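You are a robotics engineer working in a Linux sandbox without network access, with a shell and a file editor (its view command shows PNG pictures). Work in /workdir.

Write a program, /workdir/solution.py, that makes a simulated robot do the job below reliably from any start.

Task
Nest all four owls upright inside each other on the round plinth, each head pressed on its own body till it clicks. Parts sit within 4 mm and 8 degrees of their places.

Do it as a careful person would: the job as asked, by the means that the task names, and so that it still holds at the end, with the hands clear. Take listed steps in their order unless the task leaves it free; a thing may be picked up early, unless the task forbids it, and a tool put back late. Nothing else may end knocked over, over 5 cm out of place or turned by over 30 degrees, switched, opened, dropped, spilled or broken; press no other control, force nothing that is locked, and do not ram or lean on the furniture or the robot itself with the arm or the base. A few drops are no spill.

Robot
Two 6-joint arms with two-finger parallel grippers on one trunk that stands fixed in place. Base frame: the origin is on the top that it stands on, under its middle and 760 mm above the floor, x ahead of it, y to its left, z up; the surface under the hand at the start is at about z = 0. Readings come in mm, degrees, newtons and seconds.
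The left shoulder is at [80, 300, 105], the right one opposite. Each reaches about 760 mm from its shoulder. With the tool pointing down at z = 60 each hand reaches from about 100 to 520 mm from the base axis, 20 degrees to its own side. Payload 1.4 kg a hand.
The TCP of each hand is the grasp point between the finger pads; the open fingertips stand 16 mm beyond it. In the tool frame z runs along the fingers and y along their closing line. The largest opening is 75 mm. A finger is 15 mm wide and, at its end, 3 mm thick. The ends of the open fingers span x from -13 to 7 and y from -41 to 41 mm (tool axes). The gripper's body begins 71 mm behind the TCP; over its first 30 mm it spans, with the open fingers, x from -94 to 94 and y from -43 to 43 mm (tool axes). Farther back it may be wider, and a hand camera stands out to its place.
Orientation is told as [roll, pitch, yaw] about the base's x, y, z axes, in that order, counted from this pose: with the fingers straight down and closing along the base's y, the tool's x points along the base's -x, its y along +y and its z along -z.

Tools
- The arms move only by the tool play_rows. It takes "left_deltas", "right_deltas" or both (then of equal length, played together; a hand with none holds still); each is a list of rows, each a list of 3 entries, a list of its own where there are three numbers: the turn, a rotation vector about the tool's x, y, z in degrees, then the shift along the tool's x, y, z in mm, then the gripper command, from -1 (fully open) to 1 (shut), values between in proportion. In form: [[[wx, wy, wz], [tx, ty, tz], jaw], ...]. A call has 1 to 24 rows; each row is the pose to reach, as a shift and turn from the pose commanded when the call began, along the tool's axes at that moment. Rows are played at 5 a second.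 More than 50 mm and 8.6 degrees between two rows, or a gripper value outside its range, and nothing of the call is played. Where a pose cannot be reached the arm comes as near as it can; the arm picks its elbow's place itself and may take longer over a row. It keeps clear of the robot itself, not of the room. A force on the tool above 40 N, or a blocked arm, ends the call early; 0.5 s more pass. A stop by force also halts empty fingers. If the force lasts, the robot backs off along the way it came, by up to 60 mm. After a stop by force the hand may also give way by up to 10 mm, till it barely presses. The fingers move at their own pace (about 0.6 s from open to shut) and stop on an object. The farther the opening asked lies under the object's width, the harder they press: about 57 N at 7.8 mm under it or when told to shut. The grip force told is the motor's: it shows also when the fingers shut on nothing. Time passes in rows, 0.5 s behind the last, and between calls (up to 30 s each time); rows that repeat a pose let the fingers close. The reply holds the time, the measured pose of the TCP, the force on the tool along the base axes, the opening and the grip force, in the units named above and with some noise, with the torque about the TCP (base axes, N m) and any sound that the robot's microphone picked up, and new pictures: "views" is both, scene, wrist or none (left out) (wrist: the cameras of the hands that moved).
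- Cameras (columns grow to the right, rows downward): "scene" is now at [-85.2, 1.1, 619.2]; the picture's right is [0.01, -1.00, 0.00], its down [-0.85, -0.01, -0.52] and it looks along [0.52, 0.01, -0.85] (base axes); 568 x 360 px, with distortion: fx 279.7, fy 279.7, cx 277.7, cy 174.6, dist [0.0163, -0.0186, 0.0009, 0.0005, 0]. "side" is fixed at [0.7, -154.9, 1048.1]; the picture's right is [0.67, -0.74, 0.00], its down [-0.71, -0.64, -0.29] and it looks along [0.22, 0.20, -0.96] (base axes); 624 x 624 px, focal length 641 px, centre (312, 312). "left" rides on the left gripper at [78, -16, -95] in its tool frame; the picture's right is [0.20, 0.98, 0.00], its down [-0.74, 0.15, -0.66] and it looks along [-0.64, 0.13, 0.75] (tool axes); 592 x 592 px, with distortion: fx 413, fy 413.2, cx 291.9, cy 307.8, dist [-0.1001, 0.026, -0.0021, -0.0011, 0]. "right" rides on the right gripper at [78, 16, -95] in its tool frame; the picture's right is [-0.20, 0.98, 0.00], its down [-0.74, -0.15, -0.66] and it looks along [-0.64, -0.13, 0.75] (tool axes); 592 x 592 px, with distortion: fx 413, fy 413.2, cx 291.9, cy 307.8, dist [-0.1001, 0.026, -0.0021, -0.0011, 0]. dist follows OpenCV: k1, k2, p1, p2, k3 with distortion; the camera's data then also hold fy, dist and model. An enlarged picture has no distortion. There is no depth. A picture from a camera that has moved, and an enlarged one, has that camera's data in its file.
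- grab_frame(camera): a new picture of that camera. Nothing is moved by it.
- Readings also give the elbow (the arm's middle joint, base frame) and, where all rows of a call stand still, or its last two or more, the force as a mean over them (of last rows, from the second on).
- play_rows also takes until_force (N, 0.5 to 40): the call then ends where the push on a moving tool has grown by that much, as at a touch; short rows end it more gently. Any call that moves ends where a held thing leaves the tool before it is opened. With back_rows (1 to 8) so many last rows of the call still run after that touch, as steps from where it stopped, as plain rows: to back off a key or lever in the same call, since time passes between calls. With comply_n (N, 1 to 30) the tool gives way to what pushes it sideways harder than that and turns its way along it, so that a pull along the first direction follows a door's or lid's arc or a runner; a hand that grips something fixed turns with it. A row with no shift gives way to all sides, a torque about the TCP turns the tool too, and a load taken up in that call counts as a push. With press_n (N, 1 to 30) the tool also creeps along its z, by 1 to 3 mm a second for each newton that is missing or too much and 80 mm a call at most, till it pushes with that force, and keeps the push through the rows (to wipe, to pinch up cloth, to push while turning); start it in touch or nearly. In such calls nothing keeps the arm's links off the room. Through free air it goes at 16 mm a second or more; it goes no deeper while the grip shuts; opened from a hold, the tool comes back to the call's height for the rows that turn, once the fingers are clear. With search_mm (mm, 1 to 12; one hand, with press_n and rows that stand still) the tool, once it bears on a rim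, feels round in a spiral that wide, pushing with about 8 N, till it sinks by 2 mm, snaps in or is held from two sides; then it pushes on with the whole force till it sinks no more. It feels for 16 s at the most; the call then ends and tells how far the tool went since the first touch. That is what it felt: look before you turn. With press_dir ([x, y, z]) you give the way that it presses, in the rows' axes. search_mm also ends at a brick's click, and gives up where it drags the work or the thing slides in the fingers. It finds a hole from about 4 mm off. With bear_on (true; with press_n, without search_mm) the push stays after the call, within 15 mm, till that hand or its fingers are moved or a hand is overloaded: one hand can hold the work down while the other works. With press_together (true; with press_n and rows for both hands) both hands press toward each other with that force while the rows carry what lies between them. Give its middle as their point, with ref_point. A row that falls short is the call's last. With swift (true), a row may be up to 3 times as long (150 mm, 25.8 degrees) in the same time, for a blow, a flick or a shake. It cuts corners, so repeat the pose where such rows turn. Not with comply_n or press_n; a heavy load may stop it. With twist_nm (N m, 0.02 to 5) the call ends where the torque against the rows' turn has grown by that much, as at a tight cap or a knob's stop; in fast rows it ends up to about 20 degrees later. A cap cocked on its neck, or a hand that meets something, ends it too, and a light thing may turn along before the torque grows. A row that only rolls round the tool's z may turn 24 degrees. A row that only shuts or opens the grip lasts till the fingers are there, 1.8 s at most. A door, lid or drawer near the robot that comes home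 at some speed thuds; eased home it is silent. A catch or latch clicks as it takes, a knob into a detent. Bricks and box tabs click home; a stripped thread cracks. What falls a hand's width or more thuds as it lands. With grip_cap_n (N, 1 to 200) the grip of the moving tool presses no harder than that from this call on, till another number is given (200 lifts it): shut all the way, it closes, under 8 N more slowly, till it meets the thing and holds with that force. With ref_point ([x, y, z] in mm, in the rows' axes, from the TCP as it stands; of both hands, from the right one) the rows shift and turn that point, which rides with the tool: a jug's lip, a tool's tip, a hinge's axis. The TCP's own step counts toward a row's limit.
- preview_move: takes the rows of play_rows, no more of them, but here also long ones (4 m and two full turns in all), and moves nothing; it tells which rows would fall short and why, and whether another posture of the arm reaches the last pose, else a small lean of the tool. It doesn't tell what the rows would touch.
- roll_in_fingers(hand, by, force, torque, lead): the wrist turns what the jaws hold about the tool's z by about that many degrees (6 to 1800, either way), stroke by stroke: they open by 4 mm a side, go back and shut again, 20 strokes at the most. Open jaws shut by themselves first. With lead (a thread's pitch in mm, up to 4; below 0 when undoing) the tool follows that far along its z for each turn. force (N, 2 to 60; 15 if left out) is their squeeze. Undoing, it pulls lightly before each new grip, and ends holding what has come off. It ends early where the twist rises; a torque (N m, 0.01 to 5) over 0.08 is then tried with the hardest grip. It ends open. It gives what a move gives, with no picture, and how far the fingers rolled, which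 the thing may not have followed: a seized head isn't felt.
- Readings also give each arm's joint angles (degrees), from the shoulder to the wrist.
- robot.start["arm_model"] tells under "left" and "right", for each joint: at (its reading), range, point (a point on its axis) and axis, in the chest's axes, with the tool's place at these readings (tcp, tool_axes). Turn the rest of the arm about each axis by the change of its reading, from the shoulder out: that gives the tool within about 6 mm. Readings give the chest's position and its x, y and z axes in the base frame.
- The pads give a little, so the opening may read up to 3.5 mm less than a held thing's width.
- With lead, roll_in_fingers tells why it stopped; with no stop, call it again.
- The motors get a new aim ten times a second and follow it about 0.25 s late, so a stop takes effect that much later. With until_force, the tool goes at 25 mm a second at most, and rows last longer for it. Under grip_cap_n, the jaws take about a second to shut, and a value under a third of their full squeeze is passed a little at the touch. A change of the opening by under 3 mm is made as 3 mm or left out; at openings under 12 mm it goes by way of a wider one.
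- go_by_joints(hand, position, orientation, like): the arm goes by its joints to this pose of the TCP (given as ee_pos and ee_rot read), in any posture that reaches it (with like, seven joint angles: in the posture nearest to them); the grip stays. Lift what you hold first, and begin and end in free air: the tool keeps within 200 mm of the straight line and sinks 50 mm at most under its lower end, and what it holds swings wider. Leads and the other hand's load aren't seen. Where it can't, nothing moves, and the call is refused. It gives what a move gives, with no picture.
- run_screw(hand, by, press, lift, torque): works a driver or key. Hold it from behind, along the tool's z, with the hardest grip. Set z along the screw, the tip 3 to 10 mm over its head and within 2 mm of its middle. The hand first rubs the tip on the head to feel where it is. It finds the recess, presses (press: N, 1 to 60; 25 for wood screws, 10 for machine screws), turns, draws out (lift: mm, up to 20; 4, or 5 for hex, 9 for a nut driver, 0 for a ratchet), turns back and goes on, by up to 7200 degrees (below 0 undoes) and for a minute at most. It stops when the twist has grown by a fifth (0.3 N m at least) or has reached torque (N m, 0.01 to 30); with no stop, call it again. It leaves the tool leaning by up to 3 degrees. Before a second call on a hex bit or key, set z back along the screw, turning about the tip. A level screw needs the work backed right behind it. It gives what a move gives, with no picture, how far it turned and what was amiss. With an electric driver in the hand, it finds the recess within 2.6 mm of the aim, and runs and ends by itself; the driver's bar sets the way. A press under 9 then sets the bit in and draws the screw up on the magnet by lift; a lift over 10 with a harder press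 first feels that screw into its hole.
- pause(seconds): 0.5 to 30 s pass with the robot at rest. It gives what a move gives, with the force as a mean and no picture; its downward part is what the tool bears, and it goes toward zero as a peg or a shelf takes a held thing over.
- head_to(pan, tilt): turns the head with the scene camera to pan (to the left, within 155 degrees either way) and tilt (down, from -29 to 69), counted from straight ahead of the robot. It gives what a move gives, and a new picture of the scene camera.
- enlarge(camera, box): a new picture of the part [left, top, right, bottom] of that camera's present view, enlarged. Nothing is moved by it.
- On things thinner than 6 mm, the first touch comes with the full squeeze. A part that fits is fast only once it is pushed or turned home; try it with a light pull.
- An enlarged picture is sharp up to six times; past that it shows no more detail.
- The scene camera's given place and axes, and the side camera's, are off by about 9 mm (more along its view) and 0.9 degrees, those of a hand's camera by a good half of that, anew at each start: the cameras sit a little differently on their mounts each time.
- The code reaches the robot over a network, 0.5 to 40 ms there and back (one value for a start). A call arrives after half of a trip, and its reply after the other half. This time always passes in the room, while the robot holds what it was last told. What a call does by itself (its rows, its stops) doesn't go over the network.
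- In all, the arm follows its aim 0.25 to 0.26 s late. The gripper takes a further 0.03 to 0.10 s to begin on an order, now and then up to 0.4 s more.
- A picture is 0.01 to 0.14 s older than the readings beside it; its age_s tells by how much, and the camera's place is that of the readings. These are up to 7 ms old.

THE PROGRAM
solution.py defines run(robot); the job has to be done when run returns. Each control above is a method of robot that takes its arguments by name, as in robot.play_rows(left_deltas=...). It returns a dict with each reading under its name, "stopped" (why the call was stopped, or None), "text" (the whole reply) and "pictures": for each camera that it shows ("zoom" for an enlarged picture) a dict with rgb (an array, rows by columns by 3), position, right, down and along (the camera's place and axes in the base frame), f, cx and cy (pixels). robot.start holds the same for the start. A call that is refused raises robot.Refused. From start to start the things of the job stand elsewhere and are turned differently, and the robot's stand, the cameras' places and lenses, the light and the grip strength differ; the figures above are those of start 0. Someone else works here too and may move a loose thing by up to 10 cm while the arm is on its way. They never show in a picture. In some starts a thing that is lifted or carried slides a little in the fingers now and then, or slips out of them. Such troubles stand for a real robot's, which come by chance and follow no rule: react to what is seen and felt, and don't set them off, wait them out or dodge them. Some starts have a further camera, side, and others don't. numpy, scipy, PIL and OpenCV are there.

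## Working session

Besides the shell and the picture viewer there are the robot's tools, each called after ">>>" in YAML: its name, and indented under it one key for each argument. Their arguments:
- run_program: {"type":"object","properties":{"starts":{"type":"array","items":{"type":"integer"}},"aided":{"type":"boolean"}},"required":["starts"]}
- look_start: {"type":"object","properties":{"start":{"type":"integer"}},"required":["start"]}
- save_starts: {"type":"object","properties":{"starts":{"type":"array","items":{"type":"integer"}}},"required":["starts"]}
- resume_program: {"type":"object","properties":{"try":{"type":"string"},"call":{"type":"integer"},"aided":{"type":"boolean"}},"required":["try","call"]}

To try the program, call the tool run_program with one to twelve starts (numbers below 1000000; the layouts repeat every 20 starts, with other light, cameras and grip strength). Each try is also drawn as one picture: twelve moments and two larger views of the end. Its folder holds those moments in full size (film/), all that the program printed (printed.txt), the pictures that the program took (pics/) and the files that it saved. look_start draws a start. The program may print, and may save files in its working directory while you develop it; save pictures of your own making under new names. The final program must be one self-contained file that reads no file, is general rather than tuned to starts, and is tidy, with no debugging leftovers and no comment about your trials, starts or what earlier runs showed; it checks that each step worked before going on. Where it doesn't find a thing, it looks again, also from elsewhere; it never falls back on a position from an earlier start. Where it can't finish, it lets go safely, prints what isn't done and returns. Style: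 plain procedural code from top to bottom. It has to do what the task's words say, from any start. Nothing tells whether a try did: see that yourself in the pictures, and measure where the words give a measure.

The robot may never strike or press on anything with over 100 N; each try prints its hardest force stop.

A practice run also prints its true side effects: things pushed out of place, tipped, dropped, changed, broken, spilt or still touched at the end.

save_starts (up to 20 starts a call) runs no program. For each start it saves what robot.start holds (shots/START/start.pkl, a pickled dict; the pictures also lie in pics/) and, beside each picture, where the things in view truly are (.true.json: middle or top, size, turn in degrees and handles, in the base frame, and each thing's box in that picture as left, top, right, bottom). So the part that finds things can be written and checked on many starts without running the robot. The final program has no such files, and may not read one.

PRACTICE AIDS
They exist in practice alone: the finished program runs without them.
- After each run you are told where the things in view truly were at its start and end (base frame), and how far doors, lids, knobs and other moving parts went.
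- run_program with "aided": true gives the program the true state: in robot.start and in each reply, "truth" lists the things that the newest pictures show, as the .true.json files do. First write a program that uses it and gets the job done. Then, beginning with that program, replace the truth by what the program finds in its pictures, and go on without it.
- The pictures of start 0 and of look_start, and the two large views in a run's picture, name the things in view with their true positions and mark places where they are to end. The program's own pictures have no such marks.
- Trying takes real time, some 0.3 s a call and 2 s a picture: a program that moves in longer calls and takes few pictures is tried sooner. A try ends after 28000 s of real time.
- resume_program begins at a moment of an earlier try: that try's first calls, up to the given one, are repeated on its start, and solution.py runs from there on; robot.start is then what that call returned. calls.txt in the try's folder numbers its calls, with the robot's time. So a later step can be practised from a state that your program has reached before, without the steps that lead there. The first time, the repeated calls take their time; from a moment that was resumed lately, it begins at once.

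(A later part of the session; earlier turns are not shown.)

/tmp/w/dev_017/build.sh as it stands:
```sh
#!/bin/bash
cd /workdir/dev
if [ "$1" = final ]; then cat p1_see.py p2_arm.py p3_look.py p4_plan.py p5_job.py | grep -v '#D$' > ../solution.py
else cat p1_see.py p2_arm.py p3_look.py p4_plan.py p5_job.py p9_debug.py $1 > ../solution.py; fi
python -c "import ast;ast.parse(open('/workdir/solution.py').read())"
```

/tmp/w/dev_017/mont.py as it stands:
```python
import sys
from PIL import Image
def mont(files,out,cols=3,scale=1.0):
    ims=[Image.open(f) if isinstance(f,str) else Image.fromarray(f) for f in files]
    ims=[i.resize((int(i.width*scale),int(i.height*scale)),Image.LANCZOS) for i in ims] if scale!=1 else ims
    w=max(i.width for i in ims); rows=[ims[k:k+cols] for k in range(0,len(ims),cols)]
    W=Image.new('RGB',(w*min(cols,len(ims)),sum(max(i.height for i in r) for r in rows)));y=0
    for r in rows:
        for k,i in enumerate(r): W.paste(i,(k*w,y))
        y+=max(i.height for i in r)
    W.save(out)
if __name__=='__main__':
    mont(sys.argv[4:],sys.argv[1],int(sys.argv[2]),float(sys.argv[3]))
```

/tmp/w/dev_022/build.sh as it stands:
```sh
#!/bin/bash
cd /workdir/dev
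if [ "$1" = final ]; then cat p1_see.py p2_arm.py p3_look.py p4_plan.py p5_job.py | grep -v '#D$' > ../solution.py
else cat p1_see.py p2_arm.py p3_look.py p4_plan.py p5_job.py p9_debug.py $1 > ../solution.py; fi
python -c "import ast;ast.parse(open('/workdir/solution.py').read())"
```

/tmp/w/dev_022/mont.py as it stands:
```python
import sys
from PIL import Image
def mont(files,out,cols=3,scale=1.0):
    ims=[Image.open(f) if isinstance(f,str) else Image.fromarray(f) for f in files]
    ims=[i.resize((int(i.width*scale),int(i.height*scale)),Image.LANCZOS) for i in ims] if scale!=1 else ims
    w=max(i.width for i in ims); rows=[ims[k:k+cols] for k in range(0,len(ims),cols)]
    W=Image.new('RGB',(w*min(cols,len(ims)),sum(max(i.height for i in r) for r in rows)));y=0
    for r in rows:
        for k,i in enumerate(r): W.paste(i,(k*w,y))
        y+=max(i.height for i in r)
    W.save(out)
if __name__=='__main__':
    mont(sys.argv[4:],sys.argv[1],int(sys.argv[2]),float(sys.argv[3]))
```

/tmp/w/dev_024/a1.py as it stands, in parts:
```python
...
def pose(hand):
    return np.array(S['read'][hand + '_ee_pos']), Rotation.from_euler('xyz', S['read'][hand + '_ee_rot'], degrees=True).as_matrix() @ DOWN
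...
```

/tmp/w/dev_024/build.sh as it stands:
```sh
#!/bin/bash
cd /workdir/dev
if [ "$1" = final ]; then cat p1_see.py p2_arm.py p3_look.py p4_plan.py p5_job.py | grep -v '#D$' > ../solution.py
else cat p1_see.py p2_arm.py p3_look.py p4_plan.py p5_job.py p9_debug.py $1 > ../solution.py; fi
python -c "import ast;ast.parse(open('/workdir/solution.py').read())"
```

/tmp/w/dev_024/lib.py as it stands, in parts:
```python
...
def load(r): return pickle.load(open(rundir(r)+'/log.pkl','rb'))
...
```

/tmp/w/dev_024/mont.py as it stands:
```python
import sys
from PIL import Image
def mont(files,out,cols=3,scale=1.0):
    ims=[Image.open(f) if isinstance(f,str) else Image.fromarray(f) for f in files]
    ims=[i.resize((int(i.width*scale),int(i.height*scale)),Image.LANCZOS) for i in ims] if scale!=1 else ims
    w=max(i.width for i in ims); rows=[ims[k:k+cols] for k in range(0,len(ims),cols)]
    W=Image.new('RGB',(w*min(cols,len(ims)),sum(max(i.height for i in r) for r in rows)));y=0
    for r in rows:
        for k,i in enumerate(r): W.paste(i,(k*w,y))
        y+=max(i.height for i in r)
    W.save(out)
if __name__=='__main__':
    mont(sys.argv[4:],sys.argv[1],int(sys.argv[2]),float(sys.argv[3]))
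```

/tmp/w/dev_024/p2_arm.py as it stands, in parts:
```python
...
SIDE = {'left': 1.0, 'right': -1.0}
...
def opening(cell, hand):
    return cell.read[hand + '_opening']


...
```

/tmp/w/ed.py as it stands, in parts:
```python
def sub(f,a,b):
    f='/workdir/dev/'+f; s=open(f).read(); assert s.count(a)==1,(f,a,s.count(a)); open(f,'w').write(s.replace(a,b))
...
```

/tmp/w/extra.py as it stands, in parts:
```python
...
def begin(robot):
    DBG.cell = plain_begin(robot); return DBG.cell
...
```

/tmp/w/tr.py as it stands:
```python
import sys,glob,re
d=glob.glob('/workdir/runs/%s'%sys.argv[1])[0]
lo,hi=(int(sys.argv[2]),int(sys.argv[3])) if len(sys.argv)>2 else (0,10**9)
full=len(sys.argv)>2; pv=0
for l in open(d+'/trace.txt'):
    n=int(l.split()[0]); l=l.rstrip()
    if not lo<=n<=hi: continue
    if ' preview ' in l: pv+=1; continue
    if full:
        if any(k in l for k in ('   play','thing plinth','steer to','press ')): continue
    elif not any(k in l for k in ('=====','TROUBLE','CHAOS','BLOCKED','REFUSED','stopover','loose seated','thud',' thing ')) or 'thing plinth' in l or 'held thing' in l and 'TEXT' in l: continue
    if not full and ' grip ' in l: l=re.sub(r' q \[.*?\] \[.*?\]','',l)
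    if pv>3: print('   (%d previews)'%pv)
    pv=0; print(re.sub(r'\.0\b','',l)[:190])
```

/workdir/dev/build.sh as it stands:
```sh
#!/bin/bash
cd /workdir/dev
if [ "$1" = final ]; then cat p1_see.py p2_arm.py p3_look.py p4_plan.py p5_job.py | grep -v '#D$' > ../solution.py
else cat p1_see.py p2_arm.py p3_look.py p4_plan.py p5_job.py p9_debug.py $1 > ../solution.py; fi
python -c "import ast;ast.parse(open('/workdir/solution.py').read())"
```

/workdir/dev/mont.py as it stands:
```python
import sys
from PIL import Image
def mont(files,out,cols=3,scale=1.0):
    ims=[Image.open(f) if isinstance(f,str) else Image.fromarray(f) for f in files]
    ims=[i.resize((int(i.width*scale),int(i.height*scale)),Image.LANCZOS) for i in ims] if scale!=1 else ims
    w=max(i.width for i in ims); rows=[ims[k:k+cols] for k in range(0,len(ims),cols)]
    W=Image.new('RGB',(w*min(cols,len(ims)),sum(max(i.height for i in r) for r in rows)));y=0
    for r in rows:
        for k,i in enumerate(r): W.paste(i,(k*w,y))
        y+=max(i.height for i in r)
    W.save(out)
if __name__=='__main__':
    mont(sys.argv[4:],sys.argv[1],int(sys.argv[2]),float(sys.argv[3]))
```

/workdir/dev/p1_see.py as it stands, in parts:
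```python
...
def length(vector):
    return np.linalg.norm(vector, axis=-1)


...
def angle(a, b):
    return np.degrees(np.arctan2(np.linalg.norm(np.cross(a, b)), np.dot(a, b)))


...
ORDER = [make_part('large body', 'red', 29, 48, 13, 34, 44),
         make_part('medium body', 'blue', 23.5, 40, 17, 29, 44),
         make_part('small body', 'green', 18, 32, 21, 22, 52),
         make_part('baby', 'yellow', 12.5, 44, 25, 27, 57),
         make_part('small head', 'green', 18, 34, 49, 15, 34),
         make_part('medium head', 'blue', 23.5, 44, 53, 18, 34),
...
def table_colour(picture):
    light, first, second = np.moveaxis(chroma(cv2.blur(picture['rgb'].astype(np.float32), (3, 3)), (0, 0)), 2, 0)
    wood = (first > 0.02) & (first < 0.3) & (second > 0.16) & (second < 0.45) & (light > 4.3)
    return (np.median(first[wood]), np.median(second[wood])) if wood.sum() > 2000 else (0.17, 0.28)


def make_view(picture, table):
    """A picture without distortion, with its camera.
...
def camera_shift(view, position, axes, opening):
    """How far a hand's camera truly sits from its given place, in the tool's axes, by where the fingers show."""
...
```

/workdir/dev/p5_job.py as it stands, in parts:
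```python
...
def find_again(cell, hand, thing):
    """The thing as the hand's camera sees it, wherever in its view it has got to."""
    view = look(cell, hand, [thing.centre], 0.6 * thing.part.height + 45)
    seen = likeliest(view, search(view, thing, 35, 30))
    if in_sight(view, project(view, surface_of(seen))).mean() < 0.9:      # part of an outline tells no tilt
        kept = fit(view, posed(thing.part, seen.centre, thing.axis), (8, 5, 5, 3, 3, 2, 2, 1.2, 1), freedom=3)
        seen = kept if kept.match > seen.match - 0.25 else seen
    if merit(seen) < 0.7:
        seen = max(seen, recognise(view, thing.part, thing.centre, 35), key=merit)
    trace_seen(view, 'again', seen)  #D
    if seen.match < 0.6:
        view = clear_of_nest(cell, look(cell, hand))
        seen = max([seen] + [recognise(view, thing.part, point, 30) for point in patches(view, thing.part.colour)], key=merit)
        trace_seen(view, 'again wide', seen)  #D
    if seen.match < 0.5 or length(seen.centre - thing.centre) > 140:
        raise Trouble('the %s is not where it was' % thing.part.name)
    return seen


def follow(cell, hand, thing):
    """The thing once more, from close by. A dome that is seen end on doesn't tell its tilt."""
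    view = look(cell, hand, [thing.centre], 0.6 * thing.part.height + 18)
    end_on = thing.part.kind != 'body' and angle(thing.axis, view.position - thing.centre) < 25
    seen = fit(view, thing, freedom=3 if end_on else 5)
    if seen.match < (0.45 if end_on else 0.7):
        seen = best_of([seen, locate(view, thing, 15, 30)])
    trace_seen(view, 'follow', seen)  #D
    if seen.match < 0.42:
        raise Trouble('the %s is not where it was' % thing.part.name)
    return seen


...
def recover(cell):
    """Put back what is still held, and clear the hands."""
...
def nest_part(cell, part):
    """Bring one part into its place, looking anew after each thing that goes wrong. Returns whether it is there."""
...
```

>>> run_program:
  starts: [3,5,10]
  aided: true

```text
start 3: the program ran to its end; ended at 303 s after 298 calls; force stops 0; side effects: none; picture: runs/026_start3/film.png
truly, at the start (base frame, mm): large owl body middle [318.0, -263.0, 32.0], turned -21.0 degrees; medium owl body middle [221.0, -150.0, 28.0], turned -111.0 degrees; small owl body middle [325.0, -187.0, 24.0], turned 84.0 degrees; baby owl middle [130.0, -215.0, 12.0], turned -70.0 degrees; large owl head middle [187.0, 240.0, 35.0], turned -90.0 degrees; medium owl head middle [187.0, 87.0, 30.0], turned -90.0 degrees; small owl head middle [201.0, 176.0, 25.0], turned -99.0 degrees; milk jug middle [395.0, 355.0, 50.0], turned -170.0 degrees; leaflet middle [554.0, -252.0, 133.0], turned -93.0 degrees; teapot lid middle [549.0, 233.0, 129.0], turned 110.0 degrees; teapot middle [550.0, 230.0, 59.0], turned 110.0 degrees; owl body board middle [256.0, -225.0, 4.0], turned -84.0 degrees; kettle middle [457.0, 503.0, 114.0], turned 165.0 degrees; kettle base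 middle [487.0, 495.0, 12.0], turned 165.0 degrees; owl head board middle [187.0, 165.0, 4.0], turned -90.0 degrees; sugar bowl lid middle [480.0, 30.0, 76.0], turned 90.0 degrees
truly, at the end (base frame, mm): large owl body middle [318.0, -263.0, 32.0], turned -21.0 degrees; medium owl body middle [221.0, -150.0, 28.0], turned -111.0 degrees; small owl body middle [325.0, -187.0, 24.0], turned 84.0 degrees; baby owl middle [130.0, -215.0, 12.0], turned -70.0 degrees; large owl head middle [319.0, 79.0, 29.0], turned 47.0 degrees; medium owl head middle [276.0, 182.0, 24.0], turned 121.0 degrees; small owl head middle [201.0, 176.0, 25.0], turned -99.0 degrees; kettle lid middle [484.0, 496.0, 215.0], turned to -0.0 degrees (shut 0.0, open 82.0); water jug middle [240.0, 570.0, 105.0], turned 110.0 degrees; kettle middle [457.0, 503.0, 114.0], turned 165.0 degrees; milk jug middle [395.0, 355.0, 50.0], turned -170.0 degrees; poetry book middle [300.0, -560.0, 33.0], turned 85.0 degrees; travel book middle [300.0, -560.0, 12.0], turned 98.0 degrees; owl body board middle [256.0, -225.0, 4.0], turned -84.0 degrees; teapot lid middle [549.0, 233.0, 129.0], turned 110.0 degrees; kettle switch middle [459.0, 603.0, 38.0], turned to 0.0 degrees (shut 0.0, open 14.0)
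truly, parts that move: kettle lid turns from 0 (shut) to 82 (open) degrees: -0 at the start, -0 to -0 on the way, -0 at the end; kettle switch turns from 0 (shut) to 14 (open) degrees: 0 at the start, 0 to 0 on the way, 0 at the end

start 5: the program ran to its end; ended at 463 s after 478 calls; force stops 0; side effects: none; picture: runs/026_start5/film.png
truly, at the start (base frame, mm): large owl body middle [329.0, -316.0, 32.0], turned 113.0 degrees; medium owl body middle [238.0, -216.0, 28.0], turned 85.0 degrees; small owl body middle [356.0, -213.0, 24.0], turned -113.0 degrees; baby owl middle [249.0, -312.0, 30.0], turned -23.0 degrees; large owl head middle [250.0, 267.0, 35.0], turned 38.0 degrees; medium owl head middle [249.0, 100.0, 30.0], turned 76.0 degrees; small owl head middle [227.0, 173.0, 25.0], turned 47.0 degrees; milk jug middle [445.0, 355.0, 50.0], turned -170.0 degrees; owl body board middle [303.0, -222.0, 4.0], turned -90.0 degrees; leaflet middle [594.0, -251.0, 133.0], turned -85.0 degrees; teapot lid middle [599.0, 233.0, 129.0], turned 110.0 degrees; teapot middle [600.0, 230.0, 59.0], turned 110.0 degrees; owl head board middle [239.0, 167.0, 4.0], turned -91.0 degrees; kettle middle [507.0, 503.0, 114.0], turned 165.0 degrees; kettle base middle [537.0, 495.0, 12.0], turned 165.0 degrees; poetry book middle [350.0, -560.0, 33.0], turned 85.0 degrees
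truly, at the end (base frame, mm): large owl body middle [329.0, -316.0, 32.0], turned 113.0 degrees; medium owl body middle [238.0, -216.0, 28.0], turned 85.0 degrees; small owl body middle [356.0, -213.0, 24.0], turned -113.0 degrees; baby owl middle [249.0, -312.0, 30.0], turned -23.0 degrees; large owl head middle [362.0, 87.0, 29.0], turned 152.0 degrees; medium owl head middle [269.0, 0.0, -18.0], turned -94.0 degrees; small owl head middle [139.0, 121.0, 18.0], turned -13.0 degrees; water jug middle [290.0, 570.0, 105.0], turned 110.0 degrees; kettle lid middle [534.0, 496.0, 215.0], turned to -0.0 degrees (shut 0.0, open 82.0); milk jug middle [445.0, 355.0, 50.0], turned -170.0 degrees; poetry book middle [350.0, -560.0, 33.0], turned 85.0 degrees; kettle middle [507.0, 503.0, 114.0], turned 165.0 degrees; travel book middle [350.0, -560.0, 12.0], turned 98.0 degrees; owl body board middle [303.0, -222.0, 4.0], turned -90.0 degrees; kettle switch middle [509.0, 603.0, 38.0], turned to 0.0 degrees (shut 0.0, open 14.0); owl head board middle [239.0, 167.0, 4.0], turned -91.0 degrees
truly, parts that move: kettle lid turns from 0 (shut) to 82 (open) degrees: -0 at the start, -0 to -0 on the way, -0 at the end; kettle switch turns from 0 (shut) to 14 (open) degrees: 0 at the start, 0 to 0 on the way, 0 at the end

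start 10: the program ran to its end; ended at 432 s after 448 calls; force stops 0; side effects: none; picture: runs/026_start10/film.png
truly, at the start (base frame, mm): large owl body middle [337.0, -407.0, 30.0], turned -45.0 degrees; medium owl body middle [181.0, -318.0, 28.0], turned -164.0 degrees; small owl body middle [311.0, -241.0, 18.0], turned -163.0 degrees; baby owl middle [196.0, -405.0, 30.0], turned -139.0 degrees; large owl head middle [192.0, 131.0, 35.0], turned -110.0 degrees; medium owl head middle [183.0, -34.0, 30.0], turned -83.0 degrees; small owl head middle [164.0, 21.0, 25.0], turned -72.0 degrees; milk jug middle [395.0, 255.0, 50.0], turned -170.0 degrees; poetry book middle [300.0, -660.0, 33.0], turned 85.0 degrees; travel book middle [300.0, -660.0, 12.0], turned 98.0 degrees; teapot lid middle [549.0, 133.0, 129.0], turned 110.0 degrees; kettle middle [457.0, 403.0, 114.0], turned 165.0 degrees; teapot middle [550.0, 130.0, 59.0], turned 110.0 degrees; kettle lid middle [484.0, 396.0, 215.0], turned to -0.0 degrees (shut 0.0, open 82.0); kettle base middle [487.0, 395.0, 12.0], turned 165.0 degrees; water jug middle [240.0, 470.0, 105.0], turned 110.0 degrees
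truly, at the end (base frame, mm): large owl body middle [337.0, -407.0, 30.0], turned -45.0 degrees; medium owl body middle [181.0, -318.0, 28.0], turned -164.0 degrees; small owl body middle [311.0, -241.0, 18.0], turned -163.0 degrees; baby owl middle [196.0, -405.0, 30.0], turned -139.0 degrees; large owl head middle [281.0, 52.0, 28.0], turned -119.0 degrees; medium owl head middle [258.0, 195.0, 23.0], turned 8.0 degrees; small owl head middle [143.0, -111.0, 18.0], turned 16.0 degrees; kettle lid middle [484.0, 396.0, 215.0], turned to -0.0 degrees (shut 0.0, open 82.0); water jug middle [240.0, 470.0, 105.0], turned 110.0 degrees; kettle middle [457.0, 403.0, 114.0], turned 165.0 degrees; owl body board middle [250.0, -367.0, 4.0], turned -88.0 degrees; kettle switch middle [459.0, 503.0, 38.0], turned to 0.0 degrees (shut 0.0, open 14.0); milk jug middle [395.0, 255.0, 50.0], turned -170.0 degrees; poetry book middle [300.0, -660.0, 33.0], turned 85.0 degrees; leaflet middle [568.0, -354.0, 133.0], turned -87.0 degrees; travel book middle [300.0, -660.0, 12.0], turned 98.0 degrees
truly, parts that move: kettle lid turns from 0 (shut) to 82 (open) degrees: -0 at the start, -0 to -0 on the way, -0 at the end; kettle switch turns from 0 (shut) to 14 (open) degrees: 0 at the start, 0 to 0 on the way, 0 at the end
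```

```bash
cd /workdir/runs; for s in 3 5 10; do echo "== $s"; grep -h "PEEK\|TROUBLE\| grip \|leant" 026_start$s/trace.txt | sed -E 's/ q \[[^]]*\] \[[^]]*\]//; s/\.0\b//g' | awk '{ if ($2=="PEEK") { printf "%s%s:%s/z%s F%s ", ($3=="touch"?"   " $1 " ":""), $3, $7, $6, $13; if ($3=="up") print last } else if ($2=="grip") last=$3 " " $9 " " $14 $15 $16; else print }' | cut -c1-130 | grep -v '^$'; done
```

```text
== 3
   57 touch:90/z29] F2.5] up:90/z29] F0.2] right 52 [0.71-0.71-0.00]
   123 touch:90/z24] F3.2] up:90/z24] F-0.1] left 52 [0.710.71-0.00]
   174 touch:94/z23] F3.2] up:103/z23] F0.8] right 123 [0.500.87-0.00]
   226 touch:90/z24] F3.8] up:90/z24] F0.7] left 123 [0.870.50-0.00]
259 TROUBLE no grip
275 TROUBLE no grip
290 TROUBLE no grip
== 5
   56 touch:90/z29] F4.1] up:90/z29] F0.1] right 52 [0.71-0.71-0.00]
   109 touch:91/z29] F2.1] up:90/z29] F-0.3] left 123 [-0.00-1.00-0.00]
   158 touch:91/z29] F3.4] up:115/z28] F0.3] left 123 [-0.00-1.00-0.00]
   207 touch:90/z29] F3.2] up:90/z29] F1.1] left -123 [-0.50-0.87-0.00]
258 TEXT ['the right forearm leant on something, up to 4 N']
260 TEXT ['the right forearm leant on something, up to 6 N']
   261 touch:90/z23] F3.4] up:118/z23] F0.8] right 52 [-0.710.71-0.00]
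   339 touch:90/z18] F6.1] up:90/z18] F0.9] left 52 [0.97-0.260.02]
   409 touch:90/z18] F3.9] up:90/z18] F-0.2] left 57 [0.710.710.00]
   461 touch:90/z18] F6.2] up:90/z18] F0.9] left 123 [-0.26-0.97-0.00]
== 10
   47 touch:90/z29] F2.3] up:90/z29] F0.4] left 52 [-0.26-0.97-0.00]
   97 touch:90/z29] F3.9] up:90/z29] F0.4] left 123 [0.87-0.50-0.00]
   148 touch:101/z29] F2.3] up:102/z28] F0.8] left 123 [0.71-0.71-0.00]
   195 touch:91/z28] F4.7] up:90/z28] F0.6] left 123 [0.87-0.50-0.00]
   265 touch:90/z24] F1.5] up:90/z24] F0] right 52 [0.71-0.71-0.00]
   314 touch:90/z23] F3] up:90/z23] F-0.5] left 57 [0.500.870.00]
   365 touch:90/z24] F2.5] up:90/z24] F0.4] right 123 [0.500.87-0.00]
388 TROUBLE no grip
394 TROUBLE no grip
   433 touch:90/z18] F3.5] up:90/z18] F1.8] right 52 [-0.260.970.02]
```

```bash
cd /workdir/dev; sed -n 712,726p ../runs/024_start2/calls.txt | cut -c1-100; cat > /tmp/w/x_res.py <<'E'


def real_run(robot):
    pictures = {h: robot.grab_frame(camera=h)['pictures'][h] for h in SIDE}
    robot.start = dict(robot.pause(seconds=0.5), pictures=pictures)
    cell = begin(robot); cell.in_nest = ORDER[:DONE]
    for part in ORDER[DONE:]:
        if not nest_part(cell, part): break
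        cell.in_nest.append(part)
    recover(cell)
    print([p.name for p in cell.in_nest])
E
(cat /tmp/w/x_res.py; echo "DONE=6") > /tmp/w/extra.py; ./build.sh /tmp/w/extra.py
```

```text
712 552.0 s play_rows
713 554.3 s play_rows
714 557.2 s play_rows
715 558.0 s play_rows
716 559.1 s play_rows
717 559.1 s preview_move
718 561.5 s play_rows
719 562.2 s go_by_joints
720 563.2 s head_to
721 563.2 s enlarge
722 563.2 s enlarge
723 563.2 s enlarge
724 563.4 s enlarge
725 564.5 s enlarge
726 565.5 s enlarge
```

>>> resume_program:
  try: "024_start2"
  call: 719
  aided: true

```text
start 2: the program ran to its end; ended at 914 s after 857 calls; force stops 0; side effects: none; picture: runs/027_start2/film.png
truly, at the start (base frame, mm): large owl body middle [288.0, -382.0, 32.0], turned 159.0 degrees; medium owl body middle [222.0, -306.0, 28.0], turned 91.0 degrees; small owl body middle [324.0, -242.0, 24.0], turned 10.0 degrees; baby owl middle [209.0, -359.0, 30.0], turned -97.0 degrees; large owl head middle [155.0, 238.0, 31.0], turned 142.0 degrees; medium owl head middle [205.0, 18.0, 30.0], turned 144.0 degrees; small owl head middle [169.0, 142.0, 25.0], turned 12.0 degrees; milk jug middle [395.0, 305.0, 50.0], turned -170.0 degrees; leaflet middle [544.0, -309.0, 133.0], turned -89.0 degrees; kettle middle [457.0, 453.0, 114.0], turned 165.0 degrees; owl body board middle [259.0, -314.0, 4.0], turned -97.0 degrees; teapot lid middle [549.0, 183.0, 129.0], turned 110.0 degrees; kettle lid middle [484.0, 446.0, 215.0], turned to -0.0 degrees (shut 0.0, open 82.0); kettle base middle [487.0, 445.0, 12.0], turned 165.0 degrees; teapot middle [550.0, 180.0, 59.0], turned 110.0 degrees; water jug middle [240.0, 520.0, 105.0], turned 110.0 degrees
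truly, at the end (base frame, mm): large owl body middle [250.0, -90.0, 37.0], turned -173.0 degrees; medium owl body middle [250.0, -90.0, 37.0], turned 135.0 degrees; small owl body middle [251.0, -91.0, 37.0], turned 59.0 degrees; baby owl middle [251.0, -90.0, 47.0], turned -1.0 degrees; large owl head middle [123.0, 263.0, 27.0], turned 22.0 degrees; medium owl head middle [250.0, -90.0, 75.0], turned 143.0 degrees; small owl head middle [251.0, -91.0, 66.0], turned 162.0 degrees; kettle lid middle [484.0, 446.0, 215.0], turned to -0.0 degrees (shut 0.0, open 82.0); water jug middle [240.0, 520.0, 105.0], turned 110.0 degrees; kettle middle [457.0, 453.0, 114.0], turned 165.0 degrees; milk jug middle [395.0, 305.0, 50.0], turned -170.0 degrees; owl body board middle [260.0, -314.0, 4.0], turned -97.0 degrees; poetry book middle [300.0, -610.0, 33.0], turned 85.0 degrees; travel book middle [300.0, -610.0, 12.0], turned 98.0 degrees; kettle switch middle [459.0, 553.0, 38.0], turned to 0.0 degrees (shut 0.0, open 14.0); leaflet middle [544.0, -309.0, 133.0], turned -89.0 degrees
truly, parts that move: kettle lid turns from 0 (shut) to 82 (open) degrees: -0 at the start, -0 to -0 on the way, -0 at the end; kettle switch turns from 0 (shut) to 14 (open) degrees: 0 at the start, 0 to 0 on the way, 0 at the end
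large head: the large head is not where it was
large head: the large head is not where it was
large head: the large head is not where it was
large head: the large head is not where it was
large head: the large head is not where it was
large head: the large head is not where it was
large head: the large head is not where it was
large head: the large head is not where it was
large head: the large head is not where it was
large head: the large head is not where it was
large head: the large head is not where it was
large head: the large head is not where it was
large head: the large head is not where it was
large head: the large head is not where it was
large head: the large head is not where it was
large head: the large head is not where it was
['large body', 'medium body', 'small body', 'baby', 'small head', 'medium head']
```

```bash
cd /workdir/runs/027_start2; head -40 trace.txt | cut -c1-170; ls v*.jpg | head -8; python ../../dev/mont.py /tmp/w/m.png 3 0.7 $(grep -h "again" trace.txt | head -3 | awk '{printf "v%03d.jpg ", $1}')
```

```text
3 camera left [6.7 -4.5 -1.9] 0.98
3 camera right [17.1 0.1 12.7] 0.50
15    spot far 0.98 paper 0 large head [128.6 269.7 41.3] [-0.26 0.01 -0.96] m 0.81
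15    lead 0.75
16   thing large head [132.0 274.0 31.0] tilt 165 m 0.81 true [123.0, 263.0, 27.0] 164
16   thing plinth [252.0 -84.0 9.0] tilt 0 m 0.00
17 preview left hand would fall short: row 2, 3, 4, 5, 6, 7, 8 (row 2: the arm would meet the robot's body; short by 5.0 
18 preview left hand would fall short: row 2, 3, 4, 5, 6, 7, 8 (row 2: the arm would meet the robot's body; short by 13.0
19 preview left hand would fall short: row 2, 3, 4, 5, 6, 7, 8 (row 2: the arm would meet the robot's body; short by 17.0
21 grip left cost 3.3 + 33.5 lean 150 q [-2.0 16.0 130.0 78.0 84.0 12.0] [49.0 -12.0 152.0 -14.0 93.0 2.0] stopover [300.0 40.0 27.9] [0.70 -0.70 -0.11]
24    again large head [118.4 259.2 28.5] [-0.31 -0.04 -0.95] m 0.65
25 preview left hand would fall short: row 2, 3, 4, 5, 6, 7, 8 (row 2: the arm would meet the robot's body; short by 15.0
26 preview left hand would fall short: row 2, 3, 4, 5, 6, 7, 8 (row 2: the arm would meet the robot's body; short by 14.0
27 preview left hand would fall short: row 2, 3, 4, 5, 6, 7, 8 (row 2: the arm would meet the robot's body; short by 13.0
28 preview right hand would fall short: row 1, 3, 4, 5, 6, 7, 8 (row 1: joint 4 at its end (1 is at the shoulder); short 
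29 preview left hand would fall short: row 2, 3, 4, 5, 6, 7, 8 (row 2: the arm would meet the robot's body; short by 13.0
30 preview left hand would fall short: row 2, 3, 4, 5, 6, 7, 8 (row 2: the arm would meet the robot's body; short by 24.0
31 preview right hand would fall short: row 3, 4, 5, 6, 7, 8 (row 3: the arm would meet the other arm; short by 34.0 mm a
32 preview left hand would fall short: row 2, 3, 4, 5, 6, 7, 8 (row 2: the arm would meet the robot's body; short by 9.0 
33 preview right hand would fall short: row 3, 4, 5, 6, 7, 8 (row 3: the arm would meet the other arm; short by 21.0 mm a
34 preview left hand would fall short: row 2, 3, 4, 5, 6, 7, 8 (row 2: the arm would meet the robot's body; short by 19.0
35 preview right hand would fall short: row 1, 3, 4, 5, 6, 7, 8 (row 1: joint 4 at its end (1 is at the shoulder); short 
36 preview left hand would fall short: row 2, 3, 4, 5, 6, 7, 8 (row 2: the arm would meet the robot's body; short by 29.0
37 preview right hand would fall short: row 1, 2, 3, 4, 5, 6, 7, 8 (row 1: joint 4 at its end (1 is at the shoulder); sho
38 preview right hand would fall short: row 1, 3, 4, 5, 6, 7, 8 (row 1: joint 4 at its end (1 is at the shoulder); short 
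40 grip left cost 8.8 + 33.4 lean 150 q [9.0 19.0 131.0 78.0 82.0 5.0] [53.0 -16.0 155.0 -12.0 96.0 4.0] stopover [280.0 40.0 27.9] [0.70 -0.70 -0.11]
43    again large head [120.2 262.3 26.2] [-0.30 -0.02 -0.95] m 0.47
44    again wide large head [120.2 262.3 26.2] [-0.30 -0.02 -0.95] m 0.47
44 TROUBLE the large head is not where it was
53    spot far 0.98 paper 0 large head [114.6 254.4 41.3] [-0.26 0.01 -0.96] m 0.80
53    lead 0.74
54   thing large head [118.0 259.0 31.0] tilt 165 m 0.80 true [123.0, 263.0, 27.0] 164
54   thing plinth [238.0 -99.0 9.0] tilt 0 m 0.00 true [250.0, -90.0, 9.0] 0
55 preview left hand would fall short: row 2, 3, 4, 5, 6, 7, 8 (row 2: the arm would meet the robot's body; short by 17.0
56 preview left hand would fall short: row 2, 3, 4, 5, 6, 7, 8 (row 2: the arm would meet the robot's body; short by 17.0
57 preview right hand would fall short: row 1, 3, 4, 5, 6, 7, 8 (row 1: joint 4 at its end (1 is at the shoulder); short 
58 preview right hand would fall short: row 3, 4, 5, 6, 7, 8 (row 3: the arm would meet the other arm; short by 19.0 mm a
59 preview left hand would fall short: row 2, 3, 4, 5, 6, 7, 8 (row 2: the arm would meet the robot's body; short by 22.0
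60 preview left hand would fall short: row 2, 3, 4, 5, 6, 7, 8 (row 2: the arm would meet the robot's body; short by 14.0
61 preview left hand would fall short: row 2, 3, 4, 5, 6, 7, 8 (row 2: the arm would meet the robot's body; short by 17.0
v014.jpg
v015.jpg
v016.jpg
v024.jpg
v043.jpg
v044.jpg
v052.jpg
v053.jpg
```

View /tmp/w/m.png

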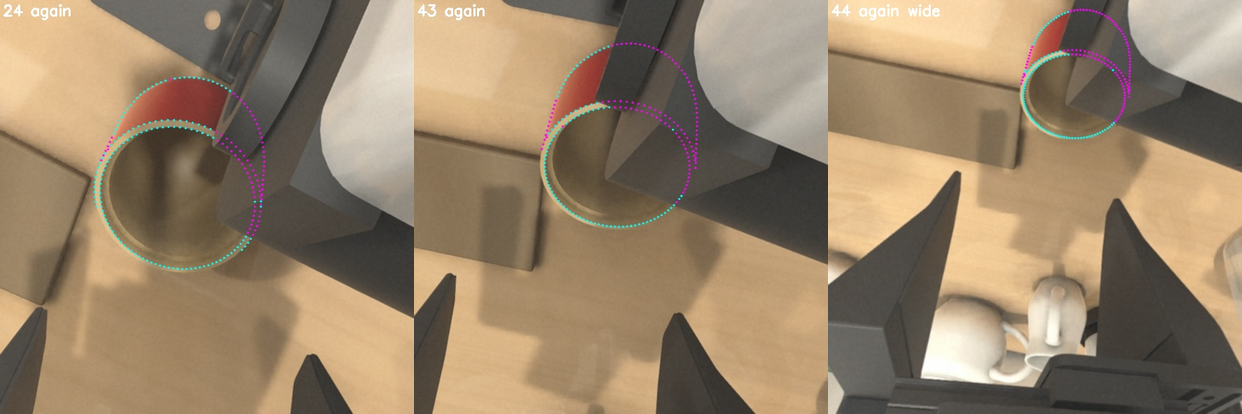

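```bash
cd /workdir/dev; python - <<'E'
exec(open('/tmp/w/ed.py').read())
sub('p5_job.py',"""    if seen.match < 0.5 or length(seen.centre - thing.centre) > 140:
""","""    shift = length(seen.centre - thing.centre)
    as_expected = shift < 25 and angle(seen.axis, thing.axis) < 15      # then half of it may be hidden
    if seen.match < (0.35 if as_expected else 0.5) or shift > 140:
""")
sub('p5_job.py',"    if seen.match < 0.42:","    if seen.match < 0.35:")
E
./build.sh /tmp/w/extra.py
```

```text
(no output)
```

>>> resume_program:
  try: "024_start2"
  call: 719
  aided: true

```text
start 2: the program ran to its end; ended at 1306 s after 979 calls; force stops 0; side effects: none; picture: runs/028_start2/film.png
truly, at the start (base frame, mm): large owl body middle [288.0, -382.0, 32.0], turned 159.0 degrees; medium owl body middle [222.0, -306.0, 28.0], turned 91.0 degrees; small owl body middle [324.0, -242.0, 24.0], turned 10.0 degrees; baby owl middle [209.0, -359.0, 30.0], turned -97.0 degrees; large owl head middle [155.0, 238.0, 31.0], turned 142.0 degrees; medium owl head middle [205.0, 18.0, 30.0], turned 144.0 degrees; small owl head middle [169.0, 142.0, 25.0], turned 12.0 degrees; milk jug middle [395.0, 305.0, 50.0], turned -170.0 degrees; leaflet middle [544.0, -309.0, 133.0], turned -89.0 degrees; kettle middle [457.0, 453.0, 114.0], turned 165.0 degrees; owl body board middle [259.0, -314.0, 4.0], turned -97.0 degrees; teapot lid middle [549.0, 183.0, 129.0], turned 110.0 degrees; kettle lid middle [484.0, 446.0, 215.0], turned to -0.0 degrees (shut 0.0, open 82.0); kettle base middle [487.0, 445.0, 12.0], turned 165.0 degrees; teapot middle [550.0, 180.0, 59.0], turned 110.0 degrees; water jug middle [240.0, 520.0, 105.0], turned 110.0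 degrees
truly, at the end (base frame, mm): large owl body middle [251.0, -90.0, 37.0], turned -172.0 degrees; large owl head middle [251.0, -89.0, 85.0], turned -133.0 degrees; medium owl head middle [251.0, -90.0, 75.0], turned 144.0 degrees; kettle lid middle [484.0, 446.0, 215.0], turned to -0.0 degrees (shut 0.0, open 82.0); water jug middle [240.0, 520.0, 105.0], turned 110.0 degrees; kettle middle [457.0, 453.0, 114.0], turned 165.0 degrees; milk jug middle [395.0, 305.0, 50.0], turned -170.0 degrees; owl body board middle [260.0, -314.0, 4.0], turned -97.0 degrees; poetry book middle [300.0, -610.0, 33.0], turned 85.0 degrees; travel book middle [300.0, -610.0, 12.0], turned 98.0 degrees; kettle switch middle [459.0, 553.0, 38.0], turned to 0.0 degrees (shut 0.0, open 14.0); leaflet middle [544.0, -309.0, 133.0], turned -89.0 degrees; kettle base middle [487.0, 445.0, 12.0], turned 165.0 degrees; teapot lid middle [549.0, 183.0, 129.0], turned 110.0 degrees
truly, parts that move: kettle lid turns from 0 (shut) to 82 (open) degrees: -0 at the start, -0 to -0 on the way, -0 at the end; kettle switch turns from 0 (shut) to 14 (open) degrees: 0 at the start, 0 to 0 on the way, 0 at the end
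large head: it has not clicked
large head: it has not clicked
large head: it has not clicked
large head: it has not clicked
large head: it has not clicked
large head: it has not clicked
large head: it has not clicked
large head: it has not clicked
large head: it has not clicked
large head: it has not clicked
large head: it has not clicked
large head: it has not clicked
['large body', 'medium body', 'small body', 'baby', 'small head', 'medium head']
```

```bash
cd /workdir; python /tmp/w/tr.py 028_start2 0 9999 | grep -v "spot far\|lead\|  nest " | head -60
```

```text
3 camera left [6.9 -4.5 -1.9] 0.98
3 camera right [33 2.4 -1.4] 0.56
15   thing large head [132 274 31] tilt 165 m 0.82 true [123, 263, 27] 164
20 grip left cost 3.3 + 33.5 lean 150 q [-2 16 130 78 84 12] [49 -12 152 -14 93 2] stopover [300 40 27.9] [0.70 -0.70 -0.11]
23    again large head [118.7 259.8 28.5] [-0.31 -0.04 -0.95] m 0.63
   (15 previews)
40 grip left cost 8.7 + 33.4 lean 150 q [9 19 131 78 82 5] [53 -16 155 -12 96 4] stopover [280 40 27.9] [0.70 -0.70 -0.11]
43    again large head [120.3 262.4 25.9] [-0.30 -0.02 -0.95] m 0.46
44    again wide large head [120.3 262.4 25.9] [-0.30 -0.02 -0.95] m 0.46
48    follow large head [120 263 32.5] [-0.31 -0.03 -0.95] m 0.88
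51    follow large head [121.7 262.3 34.3] [-0.32 -0.04 -0.95] m 0.82
53 pinch miss [0.07 -0.62 -0.71]
56    follow large head [159.2 257 112.6] [0.69 -0.17 -0.71] m 0.75
56 held [-3.9 0.4 19.3] [-0.49 0.02 0.87] open 56.30
68 down at [2.5 -3.6 -8.3] [-0.4, 0.1, 2.9]
84   thing large head [295 -4 31] tilt 178 m 0.88 true [305, 3, 27] 180
86 grip left cost 0.1 + 32.5 lean -123 q [49 -5 144 -14 82 -7] [20 27 104 64 60 61] stopover [280 80 29] [-0.71 -0.71 -0.00]
89    again large head [305.6 5.4 19.5] [-0.02 0.01 -1.00] m 0.91
91 grip left cost 0 + 32.2 lean -130 q [52 -1 139 -6 95 5] [11 25 111 59 53 66] stopover [300 100 29] [-0.50 -0.87 0.00]
94    again large head [307 8.8 18.3] [-0.02 0.02 -1.00] m 0.89
98    follow large head [309.2 8.3 20.3] [-0.02 0.02 -1.00] m 0.87
102    follow large head [309.4 6.8 20.2] [-0.02 0.01 -1.00] m 0.85
103 pinch miss [0.6 0.3 1.6]
106    follow large head [308.5 7.5 138.8] [-0.03 0.03 -1.00] m 0.86
106 held [7.4 0.3 16.8] [0.76 0.01 0.65] open 57.20
116 down at [1.2 -0.2 2.7] [0.2, 0.6, 3.2]
134   thing large head [288 69 31] tilt 178 m 0.85 true [284, 62, 27] 180
136 grip left cost -0.2 + 31.7 lean -123 q [47 -21 156 -11 92 -0] [60 13 123 54 122 -72] stopover [300 160 29] [0.71 0.71 -0.00]
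139    again large head [286.3 66.5 17] [-0.02 0.02 -1.00] m 0.96
141 grip left cost -0.2 + 32.8 lean -130 q [46 -15 151 -4 91 1] [63 17 123 55 128 -67] stopover [300 160 29] [0.71 0.71 0.00]
144    again large head [285.9 67.1 17.7] [-0.02 0.02 -1.00] m 0.89
148    follow large head [287.9 66.3 19.5] [-0.02 0.01 -1.00] m 0.92
153    follow large head [287.4 65.5 19.8] [-0.02 0.01 -1.00] m 0.95
155 pinch miss [0.1 -0.1 1.4]
158    follow large head [287.7 67.7 140.9] [-0.04 0.01 -1.00] m 0.90
158 held [9 -0.1 17.5] [0.76 -0.01 0.65] open 57.10
169 down at [1 -1.5 -2.9] [-1.5, -0.5, 3]
185   thing large head [308 158 33] tilt 101 m 0.81 true [303, 153, 29] 102
187 grip left cost 3.2 + 14.2 lean 64 q [5 25 109 64 55 42] [17 -6 147 -10 91 1] stopover [400.3 199.9 27.3] [0.25 -0.07 0.97]
190    again large head [298.4 149 29] [0.69 0.68 -0.26] m 0.93
194    follow large head [302 149.9 30.7] [0.69 0.68 -0.25] m 0.95
198    follow large head [302.8 150.8 31.9] [0.69 0.68 -0.25] m 0.89
202 pinch miss [-0.40 -0.20 -0.21]
205    follow large head [293.2 157 154.2] [0.71 0.68 -0.18] m 0.86
205 held [-8.1 0 4.3] [-0.89 -0.00 -0.45] open 57.10
218 down at [6.3 -2.4 -10.8] [-2.2, 1, 4.1]
233   thing large head [397 191 32] tilt 1 m 0.86 true [398, 195, 27] 0
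235 grip left cost -0.4 + 0 lean 18 q [18 14 109 40 87 -12] [66 28 76 58 92 5]  [239.2 -93.5 87] [0.00 -0.00 1.00]
238    again large head [397 195.1 19.2] [0.05 -0.01 1.00] m 0.93
242    follow large head [398.9 196.2 21.9] [0.02 -0.00 1.00] m 0.96
246    follow large head [398.7 197.2 22.6] [0.03 0.00 1.00] m 0.96
247 pinch miss [0.4 0.5 1]
250    follow large head [397.5 198.8 140.5] [0.04 -0.00 1.00] m 0.94
250 held [-2 0.2 5.2] [-0.29 0.01 -0.96] open 56.30
298    inspect seated 1 foot 56.5 off [0.38 0.28] tilt 0 m 0.92 0.95 base [220 -112.5 33.4] [0.05 0.01]
301    base large body [221.3 -112.4 31] [0.05 0.02 1.00] m 0.86
303    base large body [220.8 -112.1 32.4] [0.06 0.01 1.00] m 0.84
304 tip miss [0.1 -0.5 1.1]
309    pressed large head [222.7 -111.8 79.8] [0.05 0.01 1.00] m 0.92
314    inspect seated 1 foot 57.1 off [-0.08 -0.05] tilt 0 m 0.75 0.84 base [218.8 -112.1 33] [0.06 0.01]
```

```bash
cd /workdir; grep -h " camera " runs/0[12][0-6]*/trace.txt | awk '{print $NF}' | sort -n | head -8 | tr '\n' ' '; echo; grep -h " camera " runs/02[0-6]*/trace.txt | sort -k7 -n | head -5; grep " press \|tip miss" runs/028_start2/trace.txt | head -14; cat > /tmp/w/t_cal.py <<'E'
import sys; sys.path.insert(0,'/workdir/dev')
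from lib import *
for s in sorted(glob.glob('/workdir/shots/*/start.pkl'),key=lambda f:int(f.split('/')[-2])):
    st=pickle.load(open(s,'rb')); c=SimpleNamespace(read=st); o=[]
    for h in SIDE:
        v=make_view(st['pictures'][h],table_colour(st['pictures'][h])); sh,q=camera_shift(v,*pose(c,h),opening(c,h)); o+=[sh.round(1),round(q,2)]
    print(s.split('/')[-2],*o)
E
python /tmp/w/t_cal.py
```

```text
0.68 0.68 0.76 0.76 0.77 0.77 0.77 0.78 
0 camera right [5.1 2.8 -4.5] 0.68
0 camera right [5.1 2.8 -4.5] 0.68
0 camera right [2.1 0.3 -4.0] 0.76
0 camera left [2.9 -0.1 -2.0] 0.77
0 camera left [2.9 -0.1 -2.0] 0.77
304 tip miss [0.1 -0.5 1.1]
306 press 5 [0.4, 1.0, 0.7] slip [-3.3 -4.7 -8.3] 
307 press 8 [-0.7, 0.2, 2.1] slip [-4.7 -5.5 -11.2] 
308 press 11 [0.1, 0.7, 1.1] slip [-6.9 -7.9 -17.1] 
320 tip miss [-0.67 -0.07 0.26]
322 press 5 [0.6, -0.1, 1.1] slip [-2.4 -2.7 -6.2] 
323 press 8 [0.9, 0.8, 2.4] slip [-5.4 -5.3 -11.8] 
324 press 11 [-0.3, -0.4, 0.3] slip [-6.2 -7.0 -16.9] 
338 tip miss [0.22 0.06 0.67]
340 press 5 [-0.1, 0.1, 1.1] slip [-3.0 -3.0 -7.7] 
341 press 8 [-0.6, -0.1, 1.5] slip [-5.1 -5.3 -11.6] 
342 press 11 [0.4, 0.3, 0.4] slip [-7.5 -7.4 -17.9] 
360 tip miss [0.46 0.45 0.25]
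362 press 5 [1.0, 0.6, 0.9] slip [-2.3 -2.9 -7.8] 
0 [-11.4   0.9  15.5] 0.85 [-3.8 -0.3 -2. ] 0.99
1 [ 2.3 -4.6 -0.1] 0.87 [ 0.6 -3.2 -7.7] 0.87
2 [ 6.8 -4.8 -2.1] 0.85 [ 1.1 -4.3  3.8] 0.83
3 [  4.1 -10.1   5.6] 0.95 [-4.  -0.8  7.4] 0.84
4 [-4.4  3.9 10.3] 0.79 [ 5.1  2.8 -4.5] 0.68
5 [-0.8  0.9  4.4] 0.94 [ 1.8 -0.2 -0.9] 0.96
6 [-0.3  1.1  6.9] 0.95 [0.4 1.  0.7] 0.91
7 [ 6.7 -2.2 -3.9] 0.91 [ 6.6 -2.4  0.1] 0.94
8 [ 2.1 -0.8  5. ] 0.92 [ 2.1  0.3 -4. ] 0.76
9 [-0.6  1.9  5.5] 0.98 [5.6 0.8 0.1] 0.89
10 [ 2.9 -0.1 -2. ] 0.77 [ 0.8 -1.5  1.3] 0.88
11 [ 3.1 -0.1  5.1] 0.96 [-1.2  0.2 -4.8] 0.97
12 [-6.4  4.3 12. ] 0.83 [-4.4 -0.7  7.5] 0.85
13 [13.1 -7.4 -1.8] 0.92 [ 6.7 -0.9  4.9] 0.93
14 [ 1.6 -0.   2.6] 0.83 [ 6.  -1.3 -1.6] 0.96
15 [-1.6 -2.1  9.1] 0.96 [ 1.3 -0.1 -0.3] 0.97
16 [-7.8  6.   9.8] 0.95 [-12.6  -1.4  10.8] 0.92
17 [-1.4  0.9  7.3] 0.91 [ 8.9  7.5 -4.7] 0.78
18 [-1.8  0.3 10.2] 0.94 [-0.7 -4.4  2.5] 0.97
19 [ 3.2 -4.6 -1.2] 0.9 [ 6.1 -1.2 -3.7] 0.86
```

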